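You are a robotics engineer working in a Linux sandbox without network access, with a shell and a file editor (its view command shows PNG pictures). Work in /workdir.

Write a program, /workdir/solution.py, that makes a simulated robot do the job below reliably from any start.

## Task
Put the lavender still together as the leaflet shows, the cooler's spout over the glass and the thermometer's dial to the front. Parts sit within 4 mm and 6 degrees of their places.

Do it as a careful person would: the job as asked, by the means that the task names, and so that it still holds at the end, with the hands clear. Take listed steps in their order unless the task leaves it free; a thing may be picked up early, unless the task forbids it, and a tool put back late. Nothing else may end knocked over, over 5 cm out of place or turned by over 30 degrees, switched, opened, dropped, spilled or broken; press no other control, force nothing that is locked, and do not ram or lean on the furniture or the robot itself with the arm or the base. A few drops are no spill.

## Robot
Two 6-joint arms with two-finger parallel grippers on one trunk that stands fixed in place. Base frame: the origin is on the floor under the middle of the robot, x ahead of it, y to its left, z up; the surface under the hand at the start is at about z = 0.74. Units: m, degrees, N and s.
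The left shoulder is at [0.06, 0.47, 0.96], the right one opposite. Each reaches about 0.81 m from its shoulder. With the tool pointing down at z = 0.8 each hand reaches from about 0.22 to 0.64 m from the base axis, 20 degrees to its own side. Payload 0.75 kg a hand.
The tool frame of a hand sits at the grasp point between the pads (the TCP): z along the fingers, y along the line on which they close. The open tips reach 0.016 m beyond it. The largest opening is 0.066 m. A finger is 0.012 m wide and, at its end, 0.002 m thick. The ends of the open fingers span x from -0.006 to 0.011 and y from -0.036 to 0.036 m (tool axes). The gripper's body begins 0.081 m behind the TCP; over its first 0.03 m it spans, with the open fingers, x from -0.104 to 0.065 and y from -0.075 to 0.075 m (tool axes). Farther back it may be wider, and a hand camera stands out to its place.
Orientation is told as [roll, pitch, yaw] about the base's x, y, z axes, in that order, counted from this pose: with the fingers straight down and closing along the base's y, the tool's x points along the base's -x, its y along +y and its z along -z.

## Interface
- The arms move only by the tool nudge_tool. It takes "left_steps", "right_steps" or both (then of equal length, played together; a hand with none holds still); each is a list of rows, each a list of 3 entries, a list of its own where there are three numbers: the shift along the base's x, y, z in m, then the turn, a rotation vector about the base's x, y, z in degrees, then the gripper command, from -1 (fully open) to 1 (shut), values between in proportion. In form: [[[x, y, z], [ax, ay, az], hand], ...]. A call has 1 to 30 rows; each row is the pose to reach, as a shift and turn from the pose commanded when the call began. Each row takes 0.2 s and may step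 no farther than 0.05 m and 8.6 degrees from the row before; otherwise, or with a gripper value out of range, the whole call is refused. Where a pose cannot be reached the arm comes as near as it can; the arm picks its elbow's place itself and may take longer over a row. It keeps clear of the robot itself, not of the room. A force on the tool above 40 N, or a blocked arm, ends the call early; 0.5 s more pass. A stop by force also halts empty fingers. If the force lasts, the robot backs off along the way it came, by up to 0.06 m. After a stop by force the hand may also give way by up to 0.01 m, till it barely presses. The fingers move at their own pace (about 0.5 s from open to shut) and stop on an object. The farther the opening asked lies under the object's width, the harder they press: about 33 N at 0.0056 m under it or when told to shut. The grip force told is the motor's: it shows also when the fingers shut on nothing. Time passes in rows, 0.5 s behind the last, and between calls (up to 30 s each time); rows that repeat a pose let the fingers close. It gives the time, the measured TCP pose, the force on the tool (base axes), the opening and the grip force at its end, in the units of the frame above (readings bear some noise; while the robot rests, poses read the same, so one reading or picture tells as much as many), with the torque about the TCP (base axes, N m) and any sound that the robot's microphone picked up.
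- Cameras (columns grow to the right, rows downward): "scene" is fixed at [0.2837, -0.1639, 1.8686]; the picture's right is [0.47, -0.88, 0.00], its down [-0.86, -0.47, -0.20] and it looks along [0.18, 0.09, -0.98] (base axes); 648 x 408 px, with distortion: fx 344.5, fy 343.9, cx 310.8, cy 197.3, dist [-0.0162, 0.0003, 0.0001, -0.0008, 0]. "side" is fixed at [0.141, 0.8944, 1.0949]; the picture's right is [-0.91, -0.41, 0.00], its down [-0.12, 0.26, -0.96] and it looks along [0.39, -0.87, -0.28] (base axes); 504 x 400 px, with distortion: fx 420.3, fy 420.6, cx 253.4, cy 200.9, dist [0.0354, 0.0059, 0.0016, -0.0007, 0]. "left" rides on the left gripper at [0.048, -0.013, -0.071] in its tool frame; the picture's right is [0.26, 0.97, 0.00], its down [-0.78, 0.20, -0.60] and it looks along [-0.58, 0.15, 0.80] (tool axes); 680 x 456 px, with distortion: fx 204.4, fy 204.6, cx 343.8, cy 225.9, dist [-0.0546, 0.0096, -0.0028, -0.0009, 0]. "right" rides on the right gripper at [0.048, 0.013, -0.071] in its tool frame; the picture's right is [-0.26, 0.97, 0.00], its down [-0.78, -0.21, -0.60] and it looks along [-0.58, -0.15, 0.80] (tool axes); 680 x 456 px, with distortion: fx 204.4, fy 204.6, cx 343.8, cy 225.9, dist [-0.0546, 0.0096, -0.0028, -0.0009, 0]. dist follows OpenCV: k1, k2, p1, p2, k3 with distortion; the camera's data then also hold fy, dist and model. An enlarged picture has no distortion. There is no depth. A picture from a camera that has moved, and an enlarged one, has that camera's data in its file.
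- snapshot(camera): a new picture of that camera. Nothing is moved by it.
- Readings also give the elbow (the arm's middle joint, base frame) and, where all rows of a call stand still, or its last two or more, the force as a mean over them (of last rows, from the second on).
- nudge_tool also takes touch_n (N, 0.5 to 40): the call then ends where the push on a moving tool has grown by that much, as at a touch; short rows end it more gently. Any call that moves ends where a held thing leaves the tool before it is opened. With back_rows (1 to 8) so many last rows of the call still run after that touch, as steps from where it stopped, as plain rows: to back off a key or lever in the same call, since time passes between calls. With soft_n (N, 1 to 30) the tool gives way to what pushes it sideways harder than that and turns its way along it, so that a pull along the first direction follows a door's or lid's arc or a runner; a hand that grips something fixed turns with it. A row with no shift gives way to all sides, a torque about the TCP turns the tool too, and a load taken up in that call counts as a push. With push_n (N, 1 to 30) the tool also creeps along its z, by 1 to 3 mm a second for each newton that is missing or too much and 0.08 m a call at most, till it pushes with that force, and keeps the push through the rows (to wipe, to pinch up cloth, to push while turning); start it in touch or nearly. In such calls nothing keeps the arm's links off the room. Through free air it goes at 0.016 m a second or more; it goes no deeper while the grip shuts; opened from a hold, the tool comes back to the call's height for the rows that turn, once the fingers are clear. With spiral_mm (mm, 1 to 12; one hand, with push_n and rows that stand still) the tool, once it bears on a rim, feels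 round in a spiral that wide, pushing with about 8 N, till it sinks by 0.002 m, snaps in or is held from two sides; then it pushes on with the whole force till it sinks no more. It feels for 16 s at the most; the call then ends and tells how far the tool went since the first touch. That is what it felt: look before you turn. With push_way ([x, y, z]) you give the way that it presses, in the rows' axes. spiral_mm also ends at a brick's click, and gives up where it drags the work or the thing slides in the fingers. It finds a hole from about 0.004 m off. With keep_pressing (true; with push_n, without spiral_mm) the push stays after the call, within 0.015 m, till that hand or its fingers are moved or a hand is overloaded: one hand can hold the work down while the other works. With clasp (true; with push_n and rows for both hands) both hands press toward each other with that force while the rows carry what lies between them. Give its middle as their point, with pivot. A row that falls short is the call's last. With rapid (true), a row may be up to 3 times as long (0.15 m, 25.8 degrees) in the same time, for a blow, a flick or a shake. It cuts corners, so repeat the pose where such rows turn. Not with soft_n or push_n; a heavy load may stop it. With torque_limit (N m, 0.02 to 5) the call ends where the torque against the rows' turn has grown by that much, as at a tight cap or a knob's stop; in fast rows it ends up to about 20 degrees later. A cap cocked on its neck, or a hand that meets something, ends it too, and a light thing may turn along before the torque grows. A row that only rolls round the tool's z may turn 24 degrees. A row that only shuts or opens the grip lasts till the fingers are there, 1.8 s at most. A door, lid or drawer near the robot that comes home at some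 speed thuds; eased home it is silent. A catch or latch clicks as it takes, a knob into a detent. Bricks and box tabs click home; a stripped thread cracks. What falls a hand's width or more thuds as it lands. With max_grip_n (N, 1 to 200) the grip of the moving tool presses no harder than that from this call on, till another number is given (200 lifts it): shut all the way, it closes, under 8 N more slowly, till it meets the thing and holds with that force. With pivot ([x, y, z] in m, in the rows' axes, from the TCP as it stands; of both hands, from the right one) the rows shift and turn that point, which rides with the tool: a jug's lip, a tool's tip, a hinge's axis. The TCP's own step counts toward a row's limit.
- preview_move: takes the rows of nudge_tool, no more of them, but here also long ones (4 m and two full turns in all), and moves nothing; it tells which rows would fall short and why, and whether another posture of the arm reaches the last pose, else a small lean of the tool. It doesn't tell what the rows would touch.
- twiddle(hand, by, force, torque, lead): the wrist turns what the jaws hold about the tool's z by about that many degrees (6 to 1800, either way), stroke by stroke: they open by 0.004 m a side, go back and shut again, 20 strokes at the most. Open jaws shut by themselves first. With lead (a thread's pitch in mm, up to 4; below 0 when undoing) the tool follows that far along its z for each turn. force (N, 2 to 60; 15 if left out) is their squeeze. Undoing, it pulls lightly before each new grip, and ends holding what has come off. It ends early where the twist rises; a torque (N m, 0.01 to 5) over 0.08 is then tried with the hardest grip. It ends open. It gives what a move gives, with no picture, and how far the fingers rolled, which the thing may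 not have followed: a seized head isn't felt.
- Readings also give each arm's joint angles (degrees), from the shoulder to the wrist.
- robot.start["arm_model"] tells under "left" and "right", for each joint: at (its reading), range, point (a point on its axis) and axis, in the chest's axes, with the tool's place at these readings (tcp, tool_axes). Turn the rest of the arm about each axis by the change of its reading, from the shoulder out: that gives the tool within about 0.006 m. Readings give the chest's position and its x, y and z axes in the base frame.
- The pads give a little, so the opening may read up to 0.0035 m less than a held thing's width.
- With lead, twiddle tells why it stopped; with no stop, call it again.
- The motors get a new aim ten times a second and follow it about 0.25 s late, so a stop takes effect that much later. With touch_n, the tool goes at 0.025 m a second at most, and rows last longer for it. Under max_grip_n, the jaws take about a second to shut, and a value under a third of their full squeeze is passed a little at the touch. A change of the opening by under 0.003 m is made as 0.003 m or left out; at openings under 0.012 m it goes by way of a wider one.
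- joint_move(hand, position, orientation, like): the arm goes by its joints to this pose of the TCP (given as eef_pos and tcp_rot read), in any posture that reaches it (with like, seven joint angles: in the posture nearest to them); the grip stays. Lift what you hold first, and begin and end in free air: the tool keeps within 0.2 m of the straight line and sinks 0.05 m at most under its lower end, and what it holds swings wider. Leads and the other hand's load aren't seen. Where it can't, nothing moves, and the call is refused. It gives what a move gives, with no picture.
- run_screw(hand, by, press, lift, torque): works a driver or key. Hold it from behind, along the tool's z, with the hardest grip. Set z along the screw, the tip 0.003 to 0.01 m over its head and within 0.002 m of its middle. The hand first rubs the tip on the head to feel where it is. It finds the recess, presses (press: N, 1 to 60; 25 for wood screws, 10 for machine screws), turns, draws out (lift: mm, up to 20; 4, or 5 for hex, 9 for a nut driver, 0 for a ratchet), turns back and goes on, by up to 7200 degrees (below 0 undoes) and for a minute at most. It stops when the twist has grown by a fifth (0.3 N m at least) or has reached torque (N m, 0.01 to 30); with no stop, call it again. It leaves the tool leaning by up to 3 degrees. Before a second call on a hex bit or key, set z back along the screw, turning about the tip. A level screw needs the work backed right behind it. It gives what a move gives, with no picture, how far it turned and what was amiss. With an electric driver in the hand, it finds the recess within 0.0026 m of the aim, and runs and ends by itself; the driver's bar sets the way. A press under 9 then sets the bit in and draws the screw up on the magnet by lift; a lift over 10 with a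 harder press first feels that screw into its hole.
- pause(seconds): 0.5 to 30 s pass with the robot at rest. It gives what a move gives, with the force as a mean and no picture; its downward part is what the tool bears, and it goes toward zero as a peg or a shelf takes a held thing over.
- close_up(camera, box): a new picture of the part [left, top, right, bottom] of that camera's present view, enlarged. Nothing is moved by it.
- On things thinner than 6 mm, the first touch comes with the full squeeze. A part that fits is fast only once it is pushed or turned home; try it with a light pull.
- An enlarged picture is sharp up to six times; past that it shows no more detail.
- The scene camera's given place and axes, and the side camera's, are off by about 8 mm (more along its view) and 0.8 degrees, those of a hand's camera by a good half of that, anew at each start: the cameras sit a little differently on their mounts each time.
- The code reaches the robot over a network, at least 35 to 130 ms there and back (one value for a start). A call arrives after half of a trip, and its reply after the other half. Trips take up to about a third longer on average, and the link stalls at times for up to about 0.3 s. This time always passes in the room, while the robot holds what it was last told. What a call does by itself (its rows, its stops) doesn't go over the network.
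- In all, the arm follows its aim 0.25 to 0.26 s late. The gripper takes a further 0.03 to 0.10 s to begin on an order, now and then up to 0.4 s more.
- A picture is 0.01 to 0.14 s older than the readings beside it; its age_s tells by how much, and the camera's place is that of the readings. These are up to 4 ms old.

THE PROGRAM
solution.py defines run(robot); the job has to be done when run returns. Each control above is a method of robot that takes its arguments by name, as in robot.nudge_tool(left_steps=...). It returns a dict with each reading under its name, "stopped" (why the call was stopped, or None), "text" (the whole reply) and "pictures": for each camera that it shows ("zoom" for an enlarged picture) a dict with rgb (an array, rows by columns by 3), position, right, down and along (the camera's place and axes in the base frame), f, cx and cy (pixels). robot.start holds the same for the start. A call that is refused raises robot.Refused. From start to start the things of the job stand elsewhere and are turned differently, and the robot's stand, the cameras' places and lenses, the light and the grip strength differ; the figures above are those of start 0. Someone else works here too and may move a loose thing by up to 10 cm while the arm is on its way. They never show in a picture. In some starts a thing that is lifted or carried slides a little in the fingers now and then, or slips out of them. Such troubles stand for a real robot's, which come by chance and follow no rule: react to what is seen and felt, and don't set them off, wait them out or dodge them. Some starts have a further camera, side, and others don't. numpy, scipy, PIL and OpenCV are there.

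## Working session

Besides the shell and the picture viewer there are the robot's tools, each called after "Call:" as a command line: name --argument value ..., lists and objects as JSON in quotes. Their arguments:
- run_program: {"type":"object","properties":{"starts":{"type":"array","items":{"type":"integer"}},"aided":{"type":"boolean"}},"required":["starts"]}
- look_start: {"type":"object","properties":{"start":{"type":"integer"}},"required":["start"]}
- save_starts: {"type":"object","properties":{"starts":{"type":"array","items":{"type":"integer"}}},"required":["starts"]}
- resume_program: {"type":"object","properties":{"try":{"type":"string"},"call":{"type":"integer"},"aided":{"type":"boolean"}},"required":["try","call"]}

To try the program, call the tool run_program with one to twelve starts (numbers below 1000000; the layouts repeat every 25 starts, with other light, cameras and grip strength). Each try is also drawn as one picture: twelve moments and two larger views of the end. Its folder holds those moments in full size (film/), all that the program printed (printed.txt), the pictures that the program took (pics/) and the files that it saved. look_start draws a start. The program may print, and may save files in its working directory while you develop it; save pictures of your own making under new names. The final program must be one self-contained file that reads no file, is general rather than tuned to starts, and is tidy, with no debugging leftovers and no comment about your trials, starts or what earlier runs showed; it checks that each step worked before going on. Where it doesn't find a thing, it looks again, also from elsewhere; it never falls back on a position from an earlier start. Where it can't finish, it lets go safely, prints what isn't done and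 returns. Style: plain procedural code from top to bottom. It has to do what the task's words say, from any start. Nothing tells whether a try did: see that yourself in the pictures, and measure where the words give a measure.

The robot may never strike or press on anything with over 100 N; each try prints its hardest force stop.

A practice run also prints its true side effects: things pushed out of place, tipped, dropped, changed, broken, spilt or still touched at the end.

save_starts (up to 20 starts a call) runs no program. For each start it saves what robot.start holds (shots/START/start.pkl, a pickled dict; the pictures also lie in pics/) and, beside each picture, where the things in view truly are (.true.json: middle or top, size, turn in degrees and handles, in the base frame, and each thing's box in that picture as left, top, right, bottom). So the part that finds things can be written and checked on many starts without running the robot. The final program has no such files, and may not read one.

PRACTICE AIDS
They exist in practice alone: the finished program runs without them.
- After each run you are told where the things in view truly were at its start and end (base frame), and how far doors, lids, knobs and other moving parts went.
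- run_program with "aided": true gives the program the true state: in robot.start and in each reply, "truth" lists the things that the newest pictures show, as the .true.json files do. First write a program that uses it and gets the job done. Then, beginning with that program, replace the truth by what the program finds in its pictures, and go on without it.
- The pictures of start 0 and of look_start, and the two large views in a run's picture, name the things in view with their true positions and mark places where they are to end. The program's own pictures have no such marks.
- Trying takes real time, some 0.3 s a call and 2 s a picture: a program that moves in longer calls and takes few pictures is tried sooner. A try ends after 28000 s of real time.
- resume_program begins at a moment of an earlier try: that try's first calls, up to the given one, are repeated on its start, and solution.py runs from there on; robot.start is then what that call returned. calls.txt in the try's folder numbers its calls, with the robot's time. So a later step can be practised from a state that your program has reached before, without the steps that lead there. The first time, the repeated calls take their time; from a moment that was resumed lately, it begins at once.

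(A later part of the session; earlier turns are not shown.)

```bash
cd /workdir && sed -n 1701,2030p solution.py
```

```text
    hand = move.hand
    park(job, other_hand(hand))
    job["opening"][hand] = move.grip.opening * MM
    tool = move.start.pose @ move.grasp
    travel(job, hand, joints_to_reach(job["belief"], hand, shifted(tool, way_out(tool) * BACK)))
    for back in (0.028, 0, 0):
        look_at(job, hand, name, SHOVED if name not in job["touched"] else np.maximum(SHOVED, SETTLED))
        if (np.abs(pose_of(job["belief"], name) - move.start.pose)[:3] > (0.15, 0.15, 0.15, 0.015)).any():
            return False
        tool = pose_of(job["belief"], name) @ move.grasp
        goal = shifted(tool, way_out(tool) * back)
        if np.linalg.norm(goal[:3, 3] - tool_of(job, hand)[:3, 3]) > 0.006:
            glide(job, hand, goal)
        settle(job, hand, goal, [PAD], 0.002 if back else 0.001, 0.004 if back else 0.0013)
    job["touched"].add(name)
    set_opening(job, hand, 0)
    if not -min(0.005, 0.7 * move.grip.width * MM) < job["belief"]["width"][hand] - move.grip.width * MM < 0.004:
        raise Mishap(f"the fingers did not close on the {name}")
    job["on rest"] = [other for other in job["on rest"] if other != name]
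    belief = fastened(job["belief"], name, hand + " tool")
    job["belief"] = loosened(belief, name, spread(1, 1.5), tool_of(job, hand) @ frame(PAD))
    job["held"][hand], job["load"][hand] = name, sum(WEIGHTS[part] for part in with_load(belief, name))
    job["move"], job["grip width"] = move, belief["width"][hand]
    glide(job, hand, shifted(tool_of(job, hand), UP * move.start.clear * MM))
    look_at(job, hand, name, SLID)
    return True


def tool_for(job, name, stop, lift):
    """The tool's pose that holds the part this many millimetres over its stop, as things are now believed to stand."""
    pose = stop.pose
    if stop.support:
        seat = pose_of(job["belief"], "rest") @ ON_REST[name] if stop.support == "rest" else seat_of(job, name).pose
        pose = seat @ frame(axes=about("z", np.round(yaw_of(inverse(seat) @ pose) / (10 * DEG)) * 10 * DEG))
    return shifted(pose, np.r_[stop.aside, lift] * MM) @ inverse(job["belief"]["value"][name])


def bring_to(job, hand, name, stop, lift, sideways, upright):
    feet, goal = apply(job["belief"]["value"][name], feet_of(name)), tool_for(job, name, stop, lift)
    aside, above = miss_of(job, hand, goal, feet)
    if max(aside, abs(above)) > 0.005:
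        glide(job, hand, goal)
    settle(job, hand, goal, feet, sideways, upright)


def lower(job, hand, name, stop):
    """Lowers the held part from just over its stop; tells whether it went all the way down."""
    feet = apply(job["belief"]["value"][name], feet_of(name))
    if stop.support not in (None, "rest"):
        stop = stop._replace(aside=stop.aside + drift_of(job, name))
    for lift in np.linspace(stop.entry, -1.5, 2 + stop.entry // 20)[1:]:
        glide(job, hand, tool_for(job, name, stop, lift), 0.004)
        if miss_of(job, hand, tool_for(job, name, stop, lift), feet)[1] > 0.007:
            break
    else:
        settle(job, hand, tool_for(job, name, stop, -1), feet, 0.003, 0.002, 2)
    refind(job, pictures_at(job, hand, name), name, SLID)
    feet = apply(job["belief"]["value"][name], feet_of(name))
    return miss_of(job, hand, tool_for(job, name, stop, 0), feet)[1] < 0.0025


def back_off(job, hand):
    """Draws the open hand away by its way out or, where that is not clear, more along its own axis."""
    tool, room = tool_of(job, hand), room_without(job, None)
    ways = BACK * unit(way_out(tool) - np.array([[0], [1], [10]]) * tool[:3, 2])
    tools = shifted(tool, ways[:, None] * np.array([[0.4], [0.7], [1]]))
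    gap = gaps(room, balls_at(tools, hand_balls(hand, job["opening"][hand]))).min((1, 2))
    glide(job, hand, tools[np.minimum(gap, -0.002).argmax(), -1])


def let_go(job, hand, opening):
    name = job["held"][hand]
    if name:
        job["belief"] = loosened(fastened(job["belief"], name, None), name, spread(0.7, (0.7, 0.7, 3)))
    job["held"][hand], job["load"][hand] = None, 0
    set_opening(job, hand, opening)
    job["trim"][hand] = np.zeros(6)
    back_off(job, hand)


def has_swung(job, name, move):
    """Whether a held part has turned so far in the fingers that the move's plan no longer holds."""
    return np.linalg.norm(turn_of((job["belief"]["value"][name] @ move.grasp)[:3, :3])) > 12 * DEG


def can_put(job, name, move, stop):
    """Whether the hand has the reach and the room to leave a part at a stop, as it now lies in the fingers."""
    tools, widths = tool_for(job, name, stop, 0)[None], (move.grip.opening * MM, move.grip.width * MM)
    return np.isfinite(station_cost(job, move.hand, room_without(job, name), tools, *widths, stop.clear * MM)[0])


def carry_over(job, name, move, stop):
    if has_swung(job, name, move) and not can_put(job, name, move, stop):
        raise Mishap(f"the {name} has swung too far in the fingers")
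    travel(job, move.hand, joints_to_reach(job["belief"], move.hand, tool_for(job, name, stop, stop.clear + 5)))


def put(job, name, move, stop):
    hand = move.hand
    carry_over(job, name, move, stop)
    for aside in ASIDES:
        stop = stop._replace(aside=aside)
        look_at(job, hand, name, SLID)
        if has_swung(job, name, move):
            carry_over(job, name, move, stop)
        bring_to(job, hand, name, stop, stop.clear, 0.002, 0.004)
        for _ in range(2):
            look_at(job, hand, name, SLID)
            bring_to(job, hand, name, stop, stop.entry, 0.0008 if stop.support else 0.003, 0.002)
        if lower(job, hand, name, stop):
            let_go(job, hand, move.grip.opening * MM)
            look_at(job, hand, name, SETTLED)
            return
        job["trim"][hand] = np.zeros(6)
        glide(job, hand, shifted(tool_of(job, hand), UP * stop.clear * MM))
        if stop.support:
            job["belief"] = loosened(job["belief"], stop.support, spread((1, 1, 0.3), 0.2))
    raise Mishap(f"the {name} does not go down")


def set_down(job, hand):
    """Lowers the held part, wherever it is, till it stands on something, and lets go of it."""
    name, start = job["held"][hand], tool_of(job, hand)
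    for depth in np.arange(0.008, start[2, 3] - TABLE, 0.008):
        glide(job, hand, shifted(start, -UP * depth))
        if tool_of(job, hand)[2, 3] > start[2, 3] - depth + 0.006:
            break
    let_go(job, hand, job["move"].grip.opening * MM)
    forget(job, name)


# ---------------------------------------------------------------- the job

STAGE = frame((-0.165, -0.06, 0))
COMFORTABLE = 2.5
MOST_MOVES = 12
CHECKED_AFTER = {"pot": ("stove",), "bucket": ("bucket",), "column": ("pot",), "dome": ("stove", "pot", "bucket")}
RESTING_AREAS = [(np.arange(0.4, 0.61, 0.04), side * np.arange(0.24, 0.45, 0.04)) for side in (-1, 1)] \
    + [(np.arange(0.31, 0.36, 0.02), np.arange(-0.1, 0.11, 0.04))]


def on_table(name, pose):
    return Stop(pose, None, 8, 14 if name == "rest" else 35)


def standing(job, name):
    """The stop at which a part is now."""
    stop = on_table(name, pose_of(job["belief"], name))
    if name in job["on rest"]:
        return stop._replace(support="rest", entry=STEPS[name][2])
    return stop._replace(clear=max(stop.clear, STEPS[name][3])) if over_seat(job, name) else stop


def best_move(job, name, goal):
    """The best move of a thing to a stop that has a clear way, or None."""
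    for move in moves_between(job, name, standing(job, name), goal)[:15]:
        ends = [joints_to_reach(job["belief"], move.hand, shifted(stop.pose, UP * stop.clear * MM) @ move.grasp)
                for stop in (move.start, move.goal)]
        if best_way(job, move.hand, *ends, name, move.grasp) is not None:
            return move
    return None


def resting_places(job, name):
    """Stops at which a part may be put down to be taken anew: free spots of the table, or its seat, turned."""
    room, seat = room_without(job, name), seat_of(job, name)
    yaws = frame(axes=about("z", np.arange(0, 360, 40) * DEG))
    attitudes = [] if name in ("pipe", "dial") else [frame()] if name in ROUND else list(yaws)
    if not is_upright(job["belief"], name):
        attitudes += [yaw @ attitude for attitude in resting_attitudes(name) for yaw in yaws
                      if attitude[2, 2] > -0.9 and (name != "dial" or abs(attitude[2, 0]) > 0.9)]
    stops = [seat._replace(pose=seat.pose @ yaw) for yaw in yaws[1:] if name == "dial"]
    for area in RESTING_AREAS:
        spots = np.array([(x, y, TABLE) for x, y in product(*area)])
        free = room[0].query(spots + UP * 0.02)[0].clip(0, 0.12) - 0.1 * np.linalg.norm(spots - spots.mean(0), axis=1)
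        poses = [shifted(attitude, spots[free.argmax()]) for attitude in attitudes]
        stops += [on_table(name, pose) for pose in poses
                  if room[0].query(apply(pose, CLOUDS[name][::5]))[0].min() > 0.015]
    return stops


def next_move(job, name):
    """A move to the part's seat, or else the first of the moves that get it there by way of the table."""
    direct = best_move(job, name, seat_of(job, name))
    if direct and direct.cost < COMFORTABLE:
        return direct
    stops = [standing(job, name)] + resting_places(job, name) + [seat_of(job, name)]
    hops = np.full((len(stops), len(stops)), np.inf)
    for _, _, _, alike, costs in grasp_costs(job, name, stops):
        costs = costs.reshape(len(stops), alike, -1).min(1)
        hops = np.minimum(hops, [0.8 + (row + costs).min(1) for row in costs])
    hops[0, -1] = 0.8 + direct.cost if direct else np.inf
    hops[:, 1:-1] += [5 * (stop.pose[2, 2] < 0.9) for stop in stops[1:-1]]
    to_go = np.r_[np.full(len(stops) - 1, np.inf), 0]
    for _ in range(3):
        to_go[1:] = np.minimum(to_go, (hops + to_go).min(1))[1:]
    total = hops[0] + to_go
    moves = (best_move(job, name, stops[k]) for k in np.argsort(total)[:6] if np.isfinite(total[k]))
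    return next((move for move in moves if move), None)


def carry_out(job, name, move):
    if move is None:
        raise Mishap(f"there is no way to move the {name}")
    if take(job, name, move):
        put(job, name, move, move.goal)


def rest_is_at(job, pose):
    return np.abs(pose_of(job["belief"], "rest") - pose)[:3, 3].max() < 0.02


def set_aside(job, name):
    """Takes a seated part off again, to get at what is under it."""
    moves = [best_move(job, name, stop) for stop in resting_places(job, name)]
    carry_out(job, name, min(filter(None, moves), key=lambda move: move.cost, default=None))
    if not over_seat(job, name):
        job["done"].remove(name)


def advance(job, name):
    """Makes the next move that brings a part nearer to its seat."""
    if burden_of(job, name) and not is_seated(job, name):
        return set_aside(job, burden_of(job, name)[-1])
    stage = pose_of(job["belief"], "board") @ STAGE
    if name == "dial" and name in job["on rest"] and not rest_is_at(job, stage):
        move = best_move(job, "rest", on_table("rest", stage))
        if move:
            job["rest's place"] = move.start.pose if "rest" not in job["touched"] else job["rest's place"]
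            return carry_out(job, "rest", move)
    if name in ("bucket", "coil") and is_upright(job["belief"], name) and not over_seat(job, name):
        read_turn(job, name)
    if not is_seated(job, name):
        carry_out(job, name, next_move(job, name))
    if is_seated(job, name):
        job["done"].append(name)
        for other in CHECKED_AFTER.get(name, ()):
            read_turn(job, other)
            if not is_seated(job, other):
                job["done"].remove(other)


def put_away(job, name, move):
    """Puts a held part back where it was taken or, if it has swung too far for that, on a free spot."""
    stops = [move.start] + resting_places(job, name) if name in STEPS and has_swung(job, name, move) else []
    put(job, name, move, next((stop for stop in stops if can_put(job, name, move, stop)), move.start))
    if not is_upright(job["belief"], name):
        forget(job, name)


def free_hands(job):
    """After a mishap, puts away what a hand holds and takes both hands out of the way."""
    for hand in HANDS:
        if job["held"][hand]:
            try:
                put_away(job, job["held"][hand], job["move"])
            except Mishap:
                if job["held"][hand]:
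                    set_down(job, hand)
        elif not is_parked(job, hand):
            let_go(job, hand, max(job["opening"][hand], min(job["belief"]["width"][hand] + 0.02, FULL_OPENING)))
        park(job, hand)


def parts_left(job):
    return [name for name in STEPS if name not in job["done"]]


def rest_is_astray(job):
    return "rest" in job["touched"] and ("rest" in missing(job) or not rest_is_at(job, job["rest's place"]))


def get_ready(job):
    for hand in HANDS:
        jump(job, hand, parked_joints(hand))
    search_from_above(job)
    for hand in HANDS[::-1]:
        get_to_know(job, hand)


def assemble(job):
    """Goes on with the still from wherever it stands, till it is done or something goes wrong."""
    while parts_left(job) and job["moves"].count(parts_left(job)[0]) < MOST_MOVES:
        name = parts_left(job)[0]
        take_stock(job, list(STEPS)[:1 + max(map(list(STEPS).index, job["done"] + [name]))])
        job["moves"].append(name)
        advance(job, name)
        if not parts_left(job):
            look_over(job)


def put_rest_back(job):
    for _ in range(3):
        if rest_is_astray(job):
            if "rest" in missing(job):
                take_stock(job, ["rest"])
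            carry_out(job, "rest", best_move(job, "rest", on_table("rest", job["rest's place"])))


def persist(job, step, tries):
    """Takes a step; after a mishap, frees the hands and takes it again."""
    for _ in range(tries):
        try:
            if job["upset"]:
                free_hands(job)
                look_over(job)
            job["upset"] = False
            return step(job)
        except (Mishap, job["robot"].Refused) as mishap:
            print("Mishap:", mishap)
            job["upset"] = True


def run(robot):
    lenses = robot.start["pictures"]
    job = {"robot": robot, "lenses": lenses, "colours": {}, "belief": first_belief(lenses["scene"]), "leaflet": 0.7,
           "trim": dict.fromkeys(HANDS, np.zeros(6)), "load": dict.fromkeys(HANDS, 0),
           "opening": dict.fromkeys(HANDS, FULL_OPENING), "held": dict.fromkeys(HANDS),
           "on rest": list(ON_REST), "touched": set(), "done": [], "moves": [], "upset": False}
    take_in(job, robot.start)
    job["command"] = dict(job["belief"]["joints"])
    for step, tries in ((get_ready, 2), (assemble, 12), (put_rest_back, 3), (stand_clear, 3)):
        persist(job, step, tries)
    left = parts_left(job) + ["rest"] * rest_is_astray(job)
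    print("Not in place: " + ", ".join(left) if left else "The still is put together.")
```

Call:
run_program --starts '[100,101,102,103,104,105]' --aided false

```text
start 100: the program ran to its end; ended at 971 s after 550 calls; force stops 0; side effects: none; picture: runs/030_start100/film.png
truly, at the start (base frame, m): spirit burner middle [0.653, 0.38, 0.761], turned -104.0 degrees; stove ring middle [0.403, 0.441, 0.769], turned -100.0 degrees; still pot middle [0.421, 0.23, 0.784], turned 3.0 degrees; still column middle [0.548, 0.336, 0.765], turned -92.0 degrees; lavender sieve middle [0.439, -0.481, 0.771], turned -122.0 degrees; onion dome middle [0.619, 0.237, 0.783], turned -111.0 degrees; catch glass middle [0.573, -0.423, 0.766], turned -92.0 degrees; cooler pedestal middle [0.454, -0.355, 0.777], turned -90.0 degrees; cooler bucket middle [0.485, -0.253, 0.782], turned -93.0 degrees; cooling coil middle [0.375, -0.304, 0.792], turned -88.0 degrees; swan neck pipe middle [0.667, -0.373, 0.821], turned -98.0 degrees; dial thermometer middle [0.687, -0.243, 0.788], turned -98.0 degrees
truly, at the end (base frame, m): spirit burner middle [0.531, 0.085, 0.777], turned -104.0 degrees; stove ring middle [0.531, 0.086, 0.785], turned -89.0 degrees; still pot middle [0.53, 0.086, 0.85], turned 91.0 degrees; still column middle [0.53, 0.085, 0.911], turned -81.0 degrees; lavender sieve middle [0.529, 0.085, 0.926], turned -80.0 degrees; onion dome middle [0.53, 0.086, 0.971], turned -103.0 degrees; catch glass middle [0.469, -0.084, 0.782], turned -82.0 degrees; cooler pedestal middle [0.53, -0.085, 0.793], turned -110.0 degrees; cooler bucket middle [0.52, -0.084, 0.867], turned -90.0 degrees; cooling coil middle [0.53, -0.083, 0.887],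 turned -93.0 degrees; swan neck pipe middle [0.531, 0.001, 0.994], turned -90.0 degrees; dial thermometer middle [0.531, 0.086, 1.057], turned -90.0 degrees
Mishap: the sieve is not where it should be
The still is put together.

start 101: the program ran to its end; ended at 980 s after 541 calls; force stops 0; side effects: none; picture: runs/030_start101/film.png
truly, at the start (base frame, m): spirit burner middle [0.675, 0.41, 0.761], turned -86.0 degrees; stove ring middle [0.437, 0.422, 0.769], turned -115.0 degrees; still pot middle [0.399, 0.226, 0.784], turned 3.0 degrees; still column middle [0.589, 0.417, 0.765], turned -90.0 degrees; lavender sieve middle [0.446, -0.442, 0.771], turned -67.0 degrees; onion dome middle [0.571, 0.262, 0.783], turned -54.0 degrees; catch glass middle [0.581, -0.367, 0.766], turned -112.0 degrees; cooler pedestal middle [0.46, -0.353, 0.777], turned -77.0 degrees; cooler bucket middle [0.534, -0.252, 0.782], turned -84.0 degrees; cooling coil middle [0.413, -0.245, 0.792], turned -123.0 degrees; swan neck pipe middle [0.722, -0.334, 0.821], turned -112.0 degrees; dial thermometer middle [0.771, -0.212, 0.788], turned -112.0 degrees
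truly, at the end (base frame, m): spirit burner middle [0.531, 0.084, 0.777], turned -96.0 degrees; stove ring middle [0.53, 0.085, 0.785], turned -90.0 degrees; still pot middle [0.53, 0.086, 0.85], turned 90.0 degrees; still column middle [0.531, 0.085, 0.911], turned -91.0 degrees; lavender sieve middle [0.53, 0.085, 0.926], turned -17.0 degrees; onion dome middle [0.532, 0.086, 0.971], turned -36.0 degrees; catch glass middle [0.469, -0.084, 0.782], turned -102.0 degrees; cooler pedestal middle [0.531, -0.085, 0.793], turned -87.0 degrees; cooler bucket middle [0.52, -0.085, 0.867], turned -90.0 degrees; cooling coil middle [0.532, -0.085, 0.887], turned -88.0 degrees; swan neck pipe middle [0.532, 0.001, 0.994], turned -90.0 degrees; dial thermometer middle [0.532, 0.086, 1.056], turned -90.0 degrees
The still is put together.

start 102: the program ran to its end; ended at 902 s after 507 calls; force stops 0; side effects: none; picture: runs/030_start102/film.png
truly, at the start (base frame, m): spirit burner middle [0.649, 0.378, 0.761], turned -94.0 degrees; stove ring middle [0.458, 0.429, 0.769], turned -57.0 degrees; still pot middle [0.493, 0.238, 0.784], turned 3.0 degrees; still column middle [0.571, 0.413, 0.765], turned -93.0 degrees; lavender sieve middle [0.37, -0.458, 0.771], turned -86.0 degrees; onion dome middle [0.657, 0.19, 0.783], turned -120.0 degrees; catch glass middle [0.594, -0.433, 0.766], turned -79.0 degrees; cooler pedestal middle [0.48, -0.365, 0.777], turned -82.0 degrees; cooler bucket middle [0.507, -0.246, 0.782], turned -98.0 degrees; cooling coil middle [0.365, -0.312, 0.792], turned -89.0 degrees; swan neck pipe middle [0.696, -0.373, 0.821], turned -99.0 degrees; dial thermometer middle [0.716, -0.244, 0.788], turned -99.0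 degrees; pipe rest middle [0.699, -0.356, 0.79], turned -99.0 degrees
truly, at the end (base frame, m): spirit burner middle [0.531, 0.086, 0.777], turned -133.0 degrees; stove ring middle [0.53, 0.084, 0.785], turned -30.0 degrees; still pot middle [0.53, 0.084, 0.85], turned -90.0 degrees; still column middle [0.53, 0.084, 0.911], turned -84.0 degrees; lavender sieve middle [0.53, 0.084, 0.926], turned -54.0 degrees; onion dome middle [0.53, 0.085, 0.971], turned -130.0 degrees; catch glass middle [0.469, -0.083, 0.782], turned -70.0 degrees; cooler pedestal middle [0.53, -0.085, 0.793], turned -92.0 degrees; cooler bucket middle [0.519, -0.085, 0.867], turned -90.0 degrees; cooling coil middle [0.529, -0.084, 0.887], turned -93.0 degrees; swan neck pipe middle [0.53, 0.001, 0.994], turned -90.0 degrees; dial thermometer middle [0.531, 0.085, 1.057], turned -90.0 degrees
The still is put together.

start 103: the program ran to its end; ended at 953 s after 541 calls; force stops 0; side effects: none; picture: runs/030_start103/film.png
truly, at the start (base frame, m): spirit burner middle [0.649, 0.435, 0.761], turned -78.0 degrees; stove ring middle [0.431, 0.456, 0.769], turned -82.0 degrees; still pot middle [0.397, 0.249, 0.784], turned -15.0 degrees; still column middle [0.549, 0.39, 0.765], turned -102.0 degrees; lavender sieve middle [0.441, -0.456, 0.771], turned -63.0 degrees; onion dome middle [0.581, 0.262, 0.783], turned -99.0 degrees; catch glass middle [0.591, -0.434, 0.766], turned -83.0 degrees; cooler pedestal middle [0.606, -0.356, 0.777], turned -89.0 degrees; cooler bucket middle [0.528, -0.23, 0.782], turned -104.0 degrees; cooling coil middle [0.42, -0.362, 0.792], turned -96.0 degrees; swan neck pipe middle [0.771, -0.296, 0.821], turned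 -60.0 degrees; dial thermometer middle [0.706, -0.183, 0.788], turned -60.0 degrees
truly, at the end (base frame, m): spirit burner middle [0.531, 0.085, 0.777], turned -87.0 degrees; stove ring middle [0.531, 0.084, 0.785], turned -90.0 degrees; still pot middle [0.532, 0.084, 0.85], turned -89.0 degrees; still column middle [0.531, 0.083, 0.911], turned -91.0 degrees; lavender sieve middle [0.531, 0.084, 0.926], turned -22.0 degrees; onion dome middle [0.531, 0.085, 0.971], turned -89.0 degrees; catch glass middle [0.469, -0.084, 0.782], turned -73.0 degrees; cooler pedestal middle [0.529, -0.085, 0.793], turned -78.0 degrees; cooler bucket middle [0.518, -0.084, 0.867], turned -90.0 degrees; cooling coil middle [0.531, -0.084, 0.888], turned -88.0 degrees; swan neck pipe middle [0.531, 0.0, 0.994], turned -90.0 degrees; dial thermometer middle [0.531, 0.085, 1.057], turned -90.0 degrees
The still is put together.

start 104: the program ran to its end; ended at 1011 s after 561 calls; force stops 0; side effects: none; picture: runs/030_start104/film.png
truly, at the start (base frame, m): spirit burner middle [0.654, 0.44, 0.761], turned -64.0 degrees; stove ring middle [0.368, 0.396, 0.769], turned -105.0 degrees; still pot middle [0.413, 0.234, 0.784], turned 21.0 degrees; still column middle [0.511, 0.403, 0.765], turned -86.0 degrees; lavender sieve middle [0.425, -0.478, 0.771], turned -109.0 degrees; onion dome middle [0.624, 0.28, 0.783], turned -130.0 degrees; catch glass middle [0.587, -0.491, 0.766], turned -91.0 degrees; cooler pedestal middle [0.505, -0.37, 0.777], turned -74.0 degrees; cooler bucket middle [0.397, -0.221, 0.782], turned -97.0 degrees; cooling coil middle [0.4, -0.333, 0.792], turned -58.0 degrees; swan neck pipe middle [0.719, -0.305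, 0.821], turned -66.0 degrees; dial thermometer middle [0.666, -0.186, 0.788], turned -66.0 degrees
truly, at the end (base frame, m): spirit burner middle [0.531, 0.085, 0.777], turned -72.0 degrees; stove ring middle [0.53, 0.086, 0.785], turned -90.0 degrees; still pot middle [0.531, 0.085, 0.85], turned 90.0 degrees; still column middle [0.531, 0.085, 0.911], turned -75.0 degrees; lavender sieve middle [0.532, 0.085, 0.926], turned -78.0 degrees; onion dome middle [0.531, 0.084, 0.971], turned -117.0 degrees; catch glass middle [0.469, -0.084, 0.782], turned -81.0 degrees; cooler pedestal middle [0.53, -0.085, 0.793], turned -84.0 degrees; cooler bucket middle [0.52, -0.085, 0.867], turned -90.0 degrees; cooling coil middle [0.531, -0.085, 0.887], turned -90.0 degrees; swan neck pipe middle [0.531, -0.001, 0.994], turned -90.0 degrees; dial thermometer middle [0.531, 0.085, 1.057], turned -91.0 degrees
Mishap: the stove is not where it should be
The still is put together.

start 105: the program ran to its end; ended at 927 s after 530 calls; force stops 0; side effects: none; picture: runs/030_start105/film.png
truly, at the start (base frame, m): spirit burner middle [0.664, 0.43, 0.761], turned -113.0 degrees; stove ring middle [0.403, 0.411, 0.769], turned -79.0 degrees; still pot middle [0.385, 0.253, 0.784], turned -30.0 degrees; still column middle [0.525, 0.416, 0.765], turned -117.0 degrees; lavender sieve middle [0.566, -0.481, 0.771], turned -99.0 degrees; onion dome middle [0.605, 0.213, 0.783], turned -123.0 degrees; catch glass middle [0.656, -0.439, 0.766], turned -67.0 degrees; cooler pedestal middle [0.533, -0.353, 0.777], turned -61.0 degrees; cooler bucket middle [0.408, -0.251, 0.782], turned -97.0 degrees; cooling coil middle [0.542, -0.234, 0.792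], turned -128.0 degrees; swan neck pipe middle [0.687, -0.254, 0.821], turned -87.0 degrees; dial thermometer middle [0.679, -0.123, 0.788], turned -87.0 degrees; pipe rest middle [0.686, -0.237, 0.79], turned -87.0 degrees
truly, at the end (base frame, m): spirit burner middle [0.53, 0.085, 0.777], turned -124.0 degrees; stove ring middle [0.53, 0.084, 0.785], turned -30.0 degrees; still pot middle [0.529, 0.084, 0.85], turned -90.0 degrees; still column middle [0.529, 0.084, 0.911], turned -108.0 degrees; lavender sieve middle [0.531, 0.084, 0.926], turned -52.0 degrees; onion dome middle [0.53, 0.085, 0.971], turned -114.0 degrees; catch glass middle [0.47, -0.085, 0.782], turned -57.0 degrees; cooler pedestal middle [0.53, -0.085, 0.793], turned -61.0 degrees; cooler bucket middle [0.52, -0.084, 0.867], turned -90.0 degrees; cooling coil middle [0.532, -0.084, 0.887], turned -91.0 degrees; swan neck pipe middle [0.531, 0.0, 0.994], turned -89.0 degrees; dial thermometer middle [0.53, 0.085, 1.057], turned -90.0 degrees
The still is put together.
```

View /workdir/runs/030_start104/film.png

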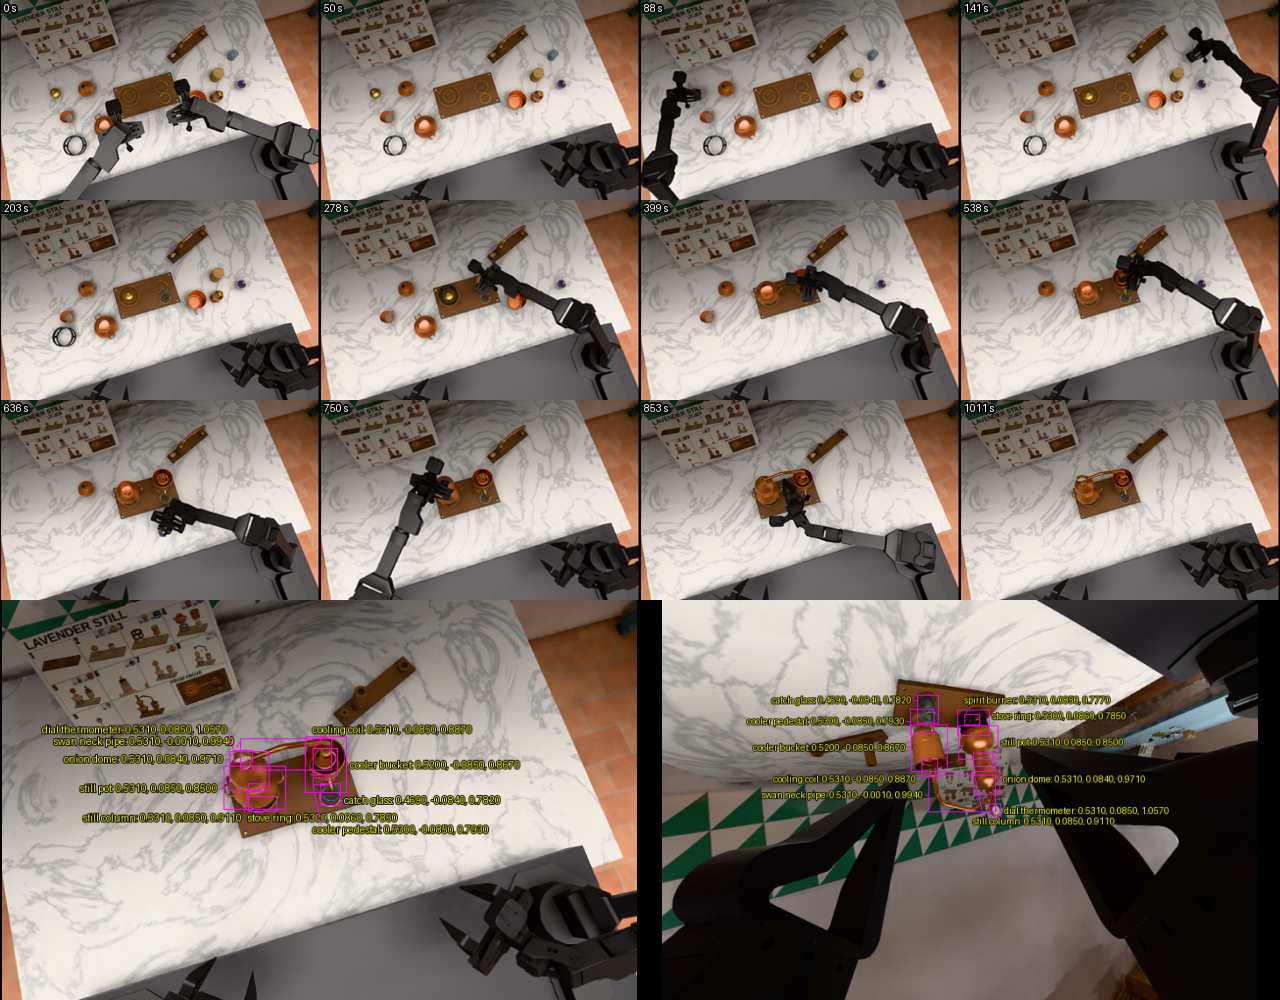

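```bash
cd /workdir && cp -r src old/src030 && cp solution.py old/solution030.py && md5sum solution.py && ls runs/030_start104 && df -h . | tail -1
```

```text
9df72e969baaeae6a39db0a88ca0aaa9  solution.py
calls.txt
film
film.png
pics
printed.txt
solution.py
/dev/vda        252G   14G   68G  17% /
```

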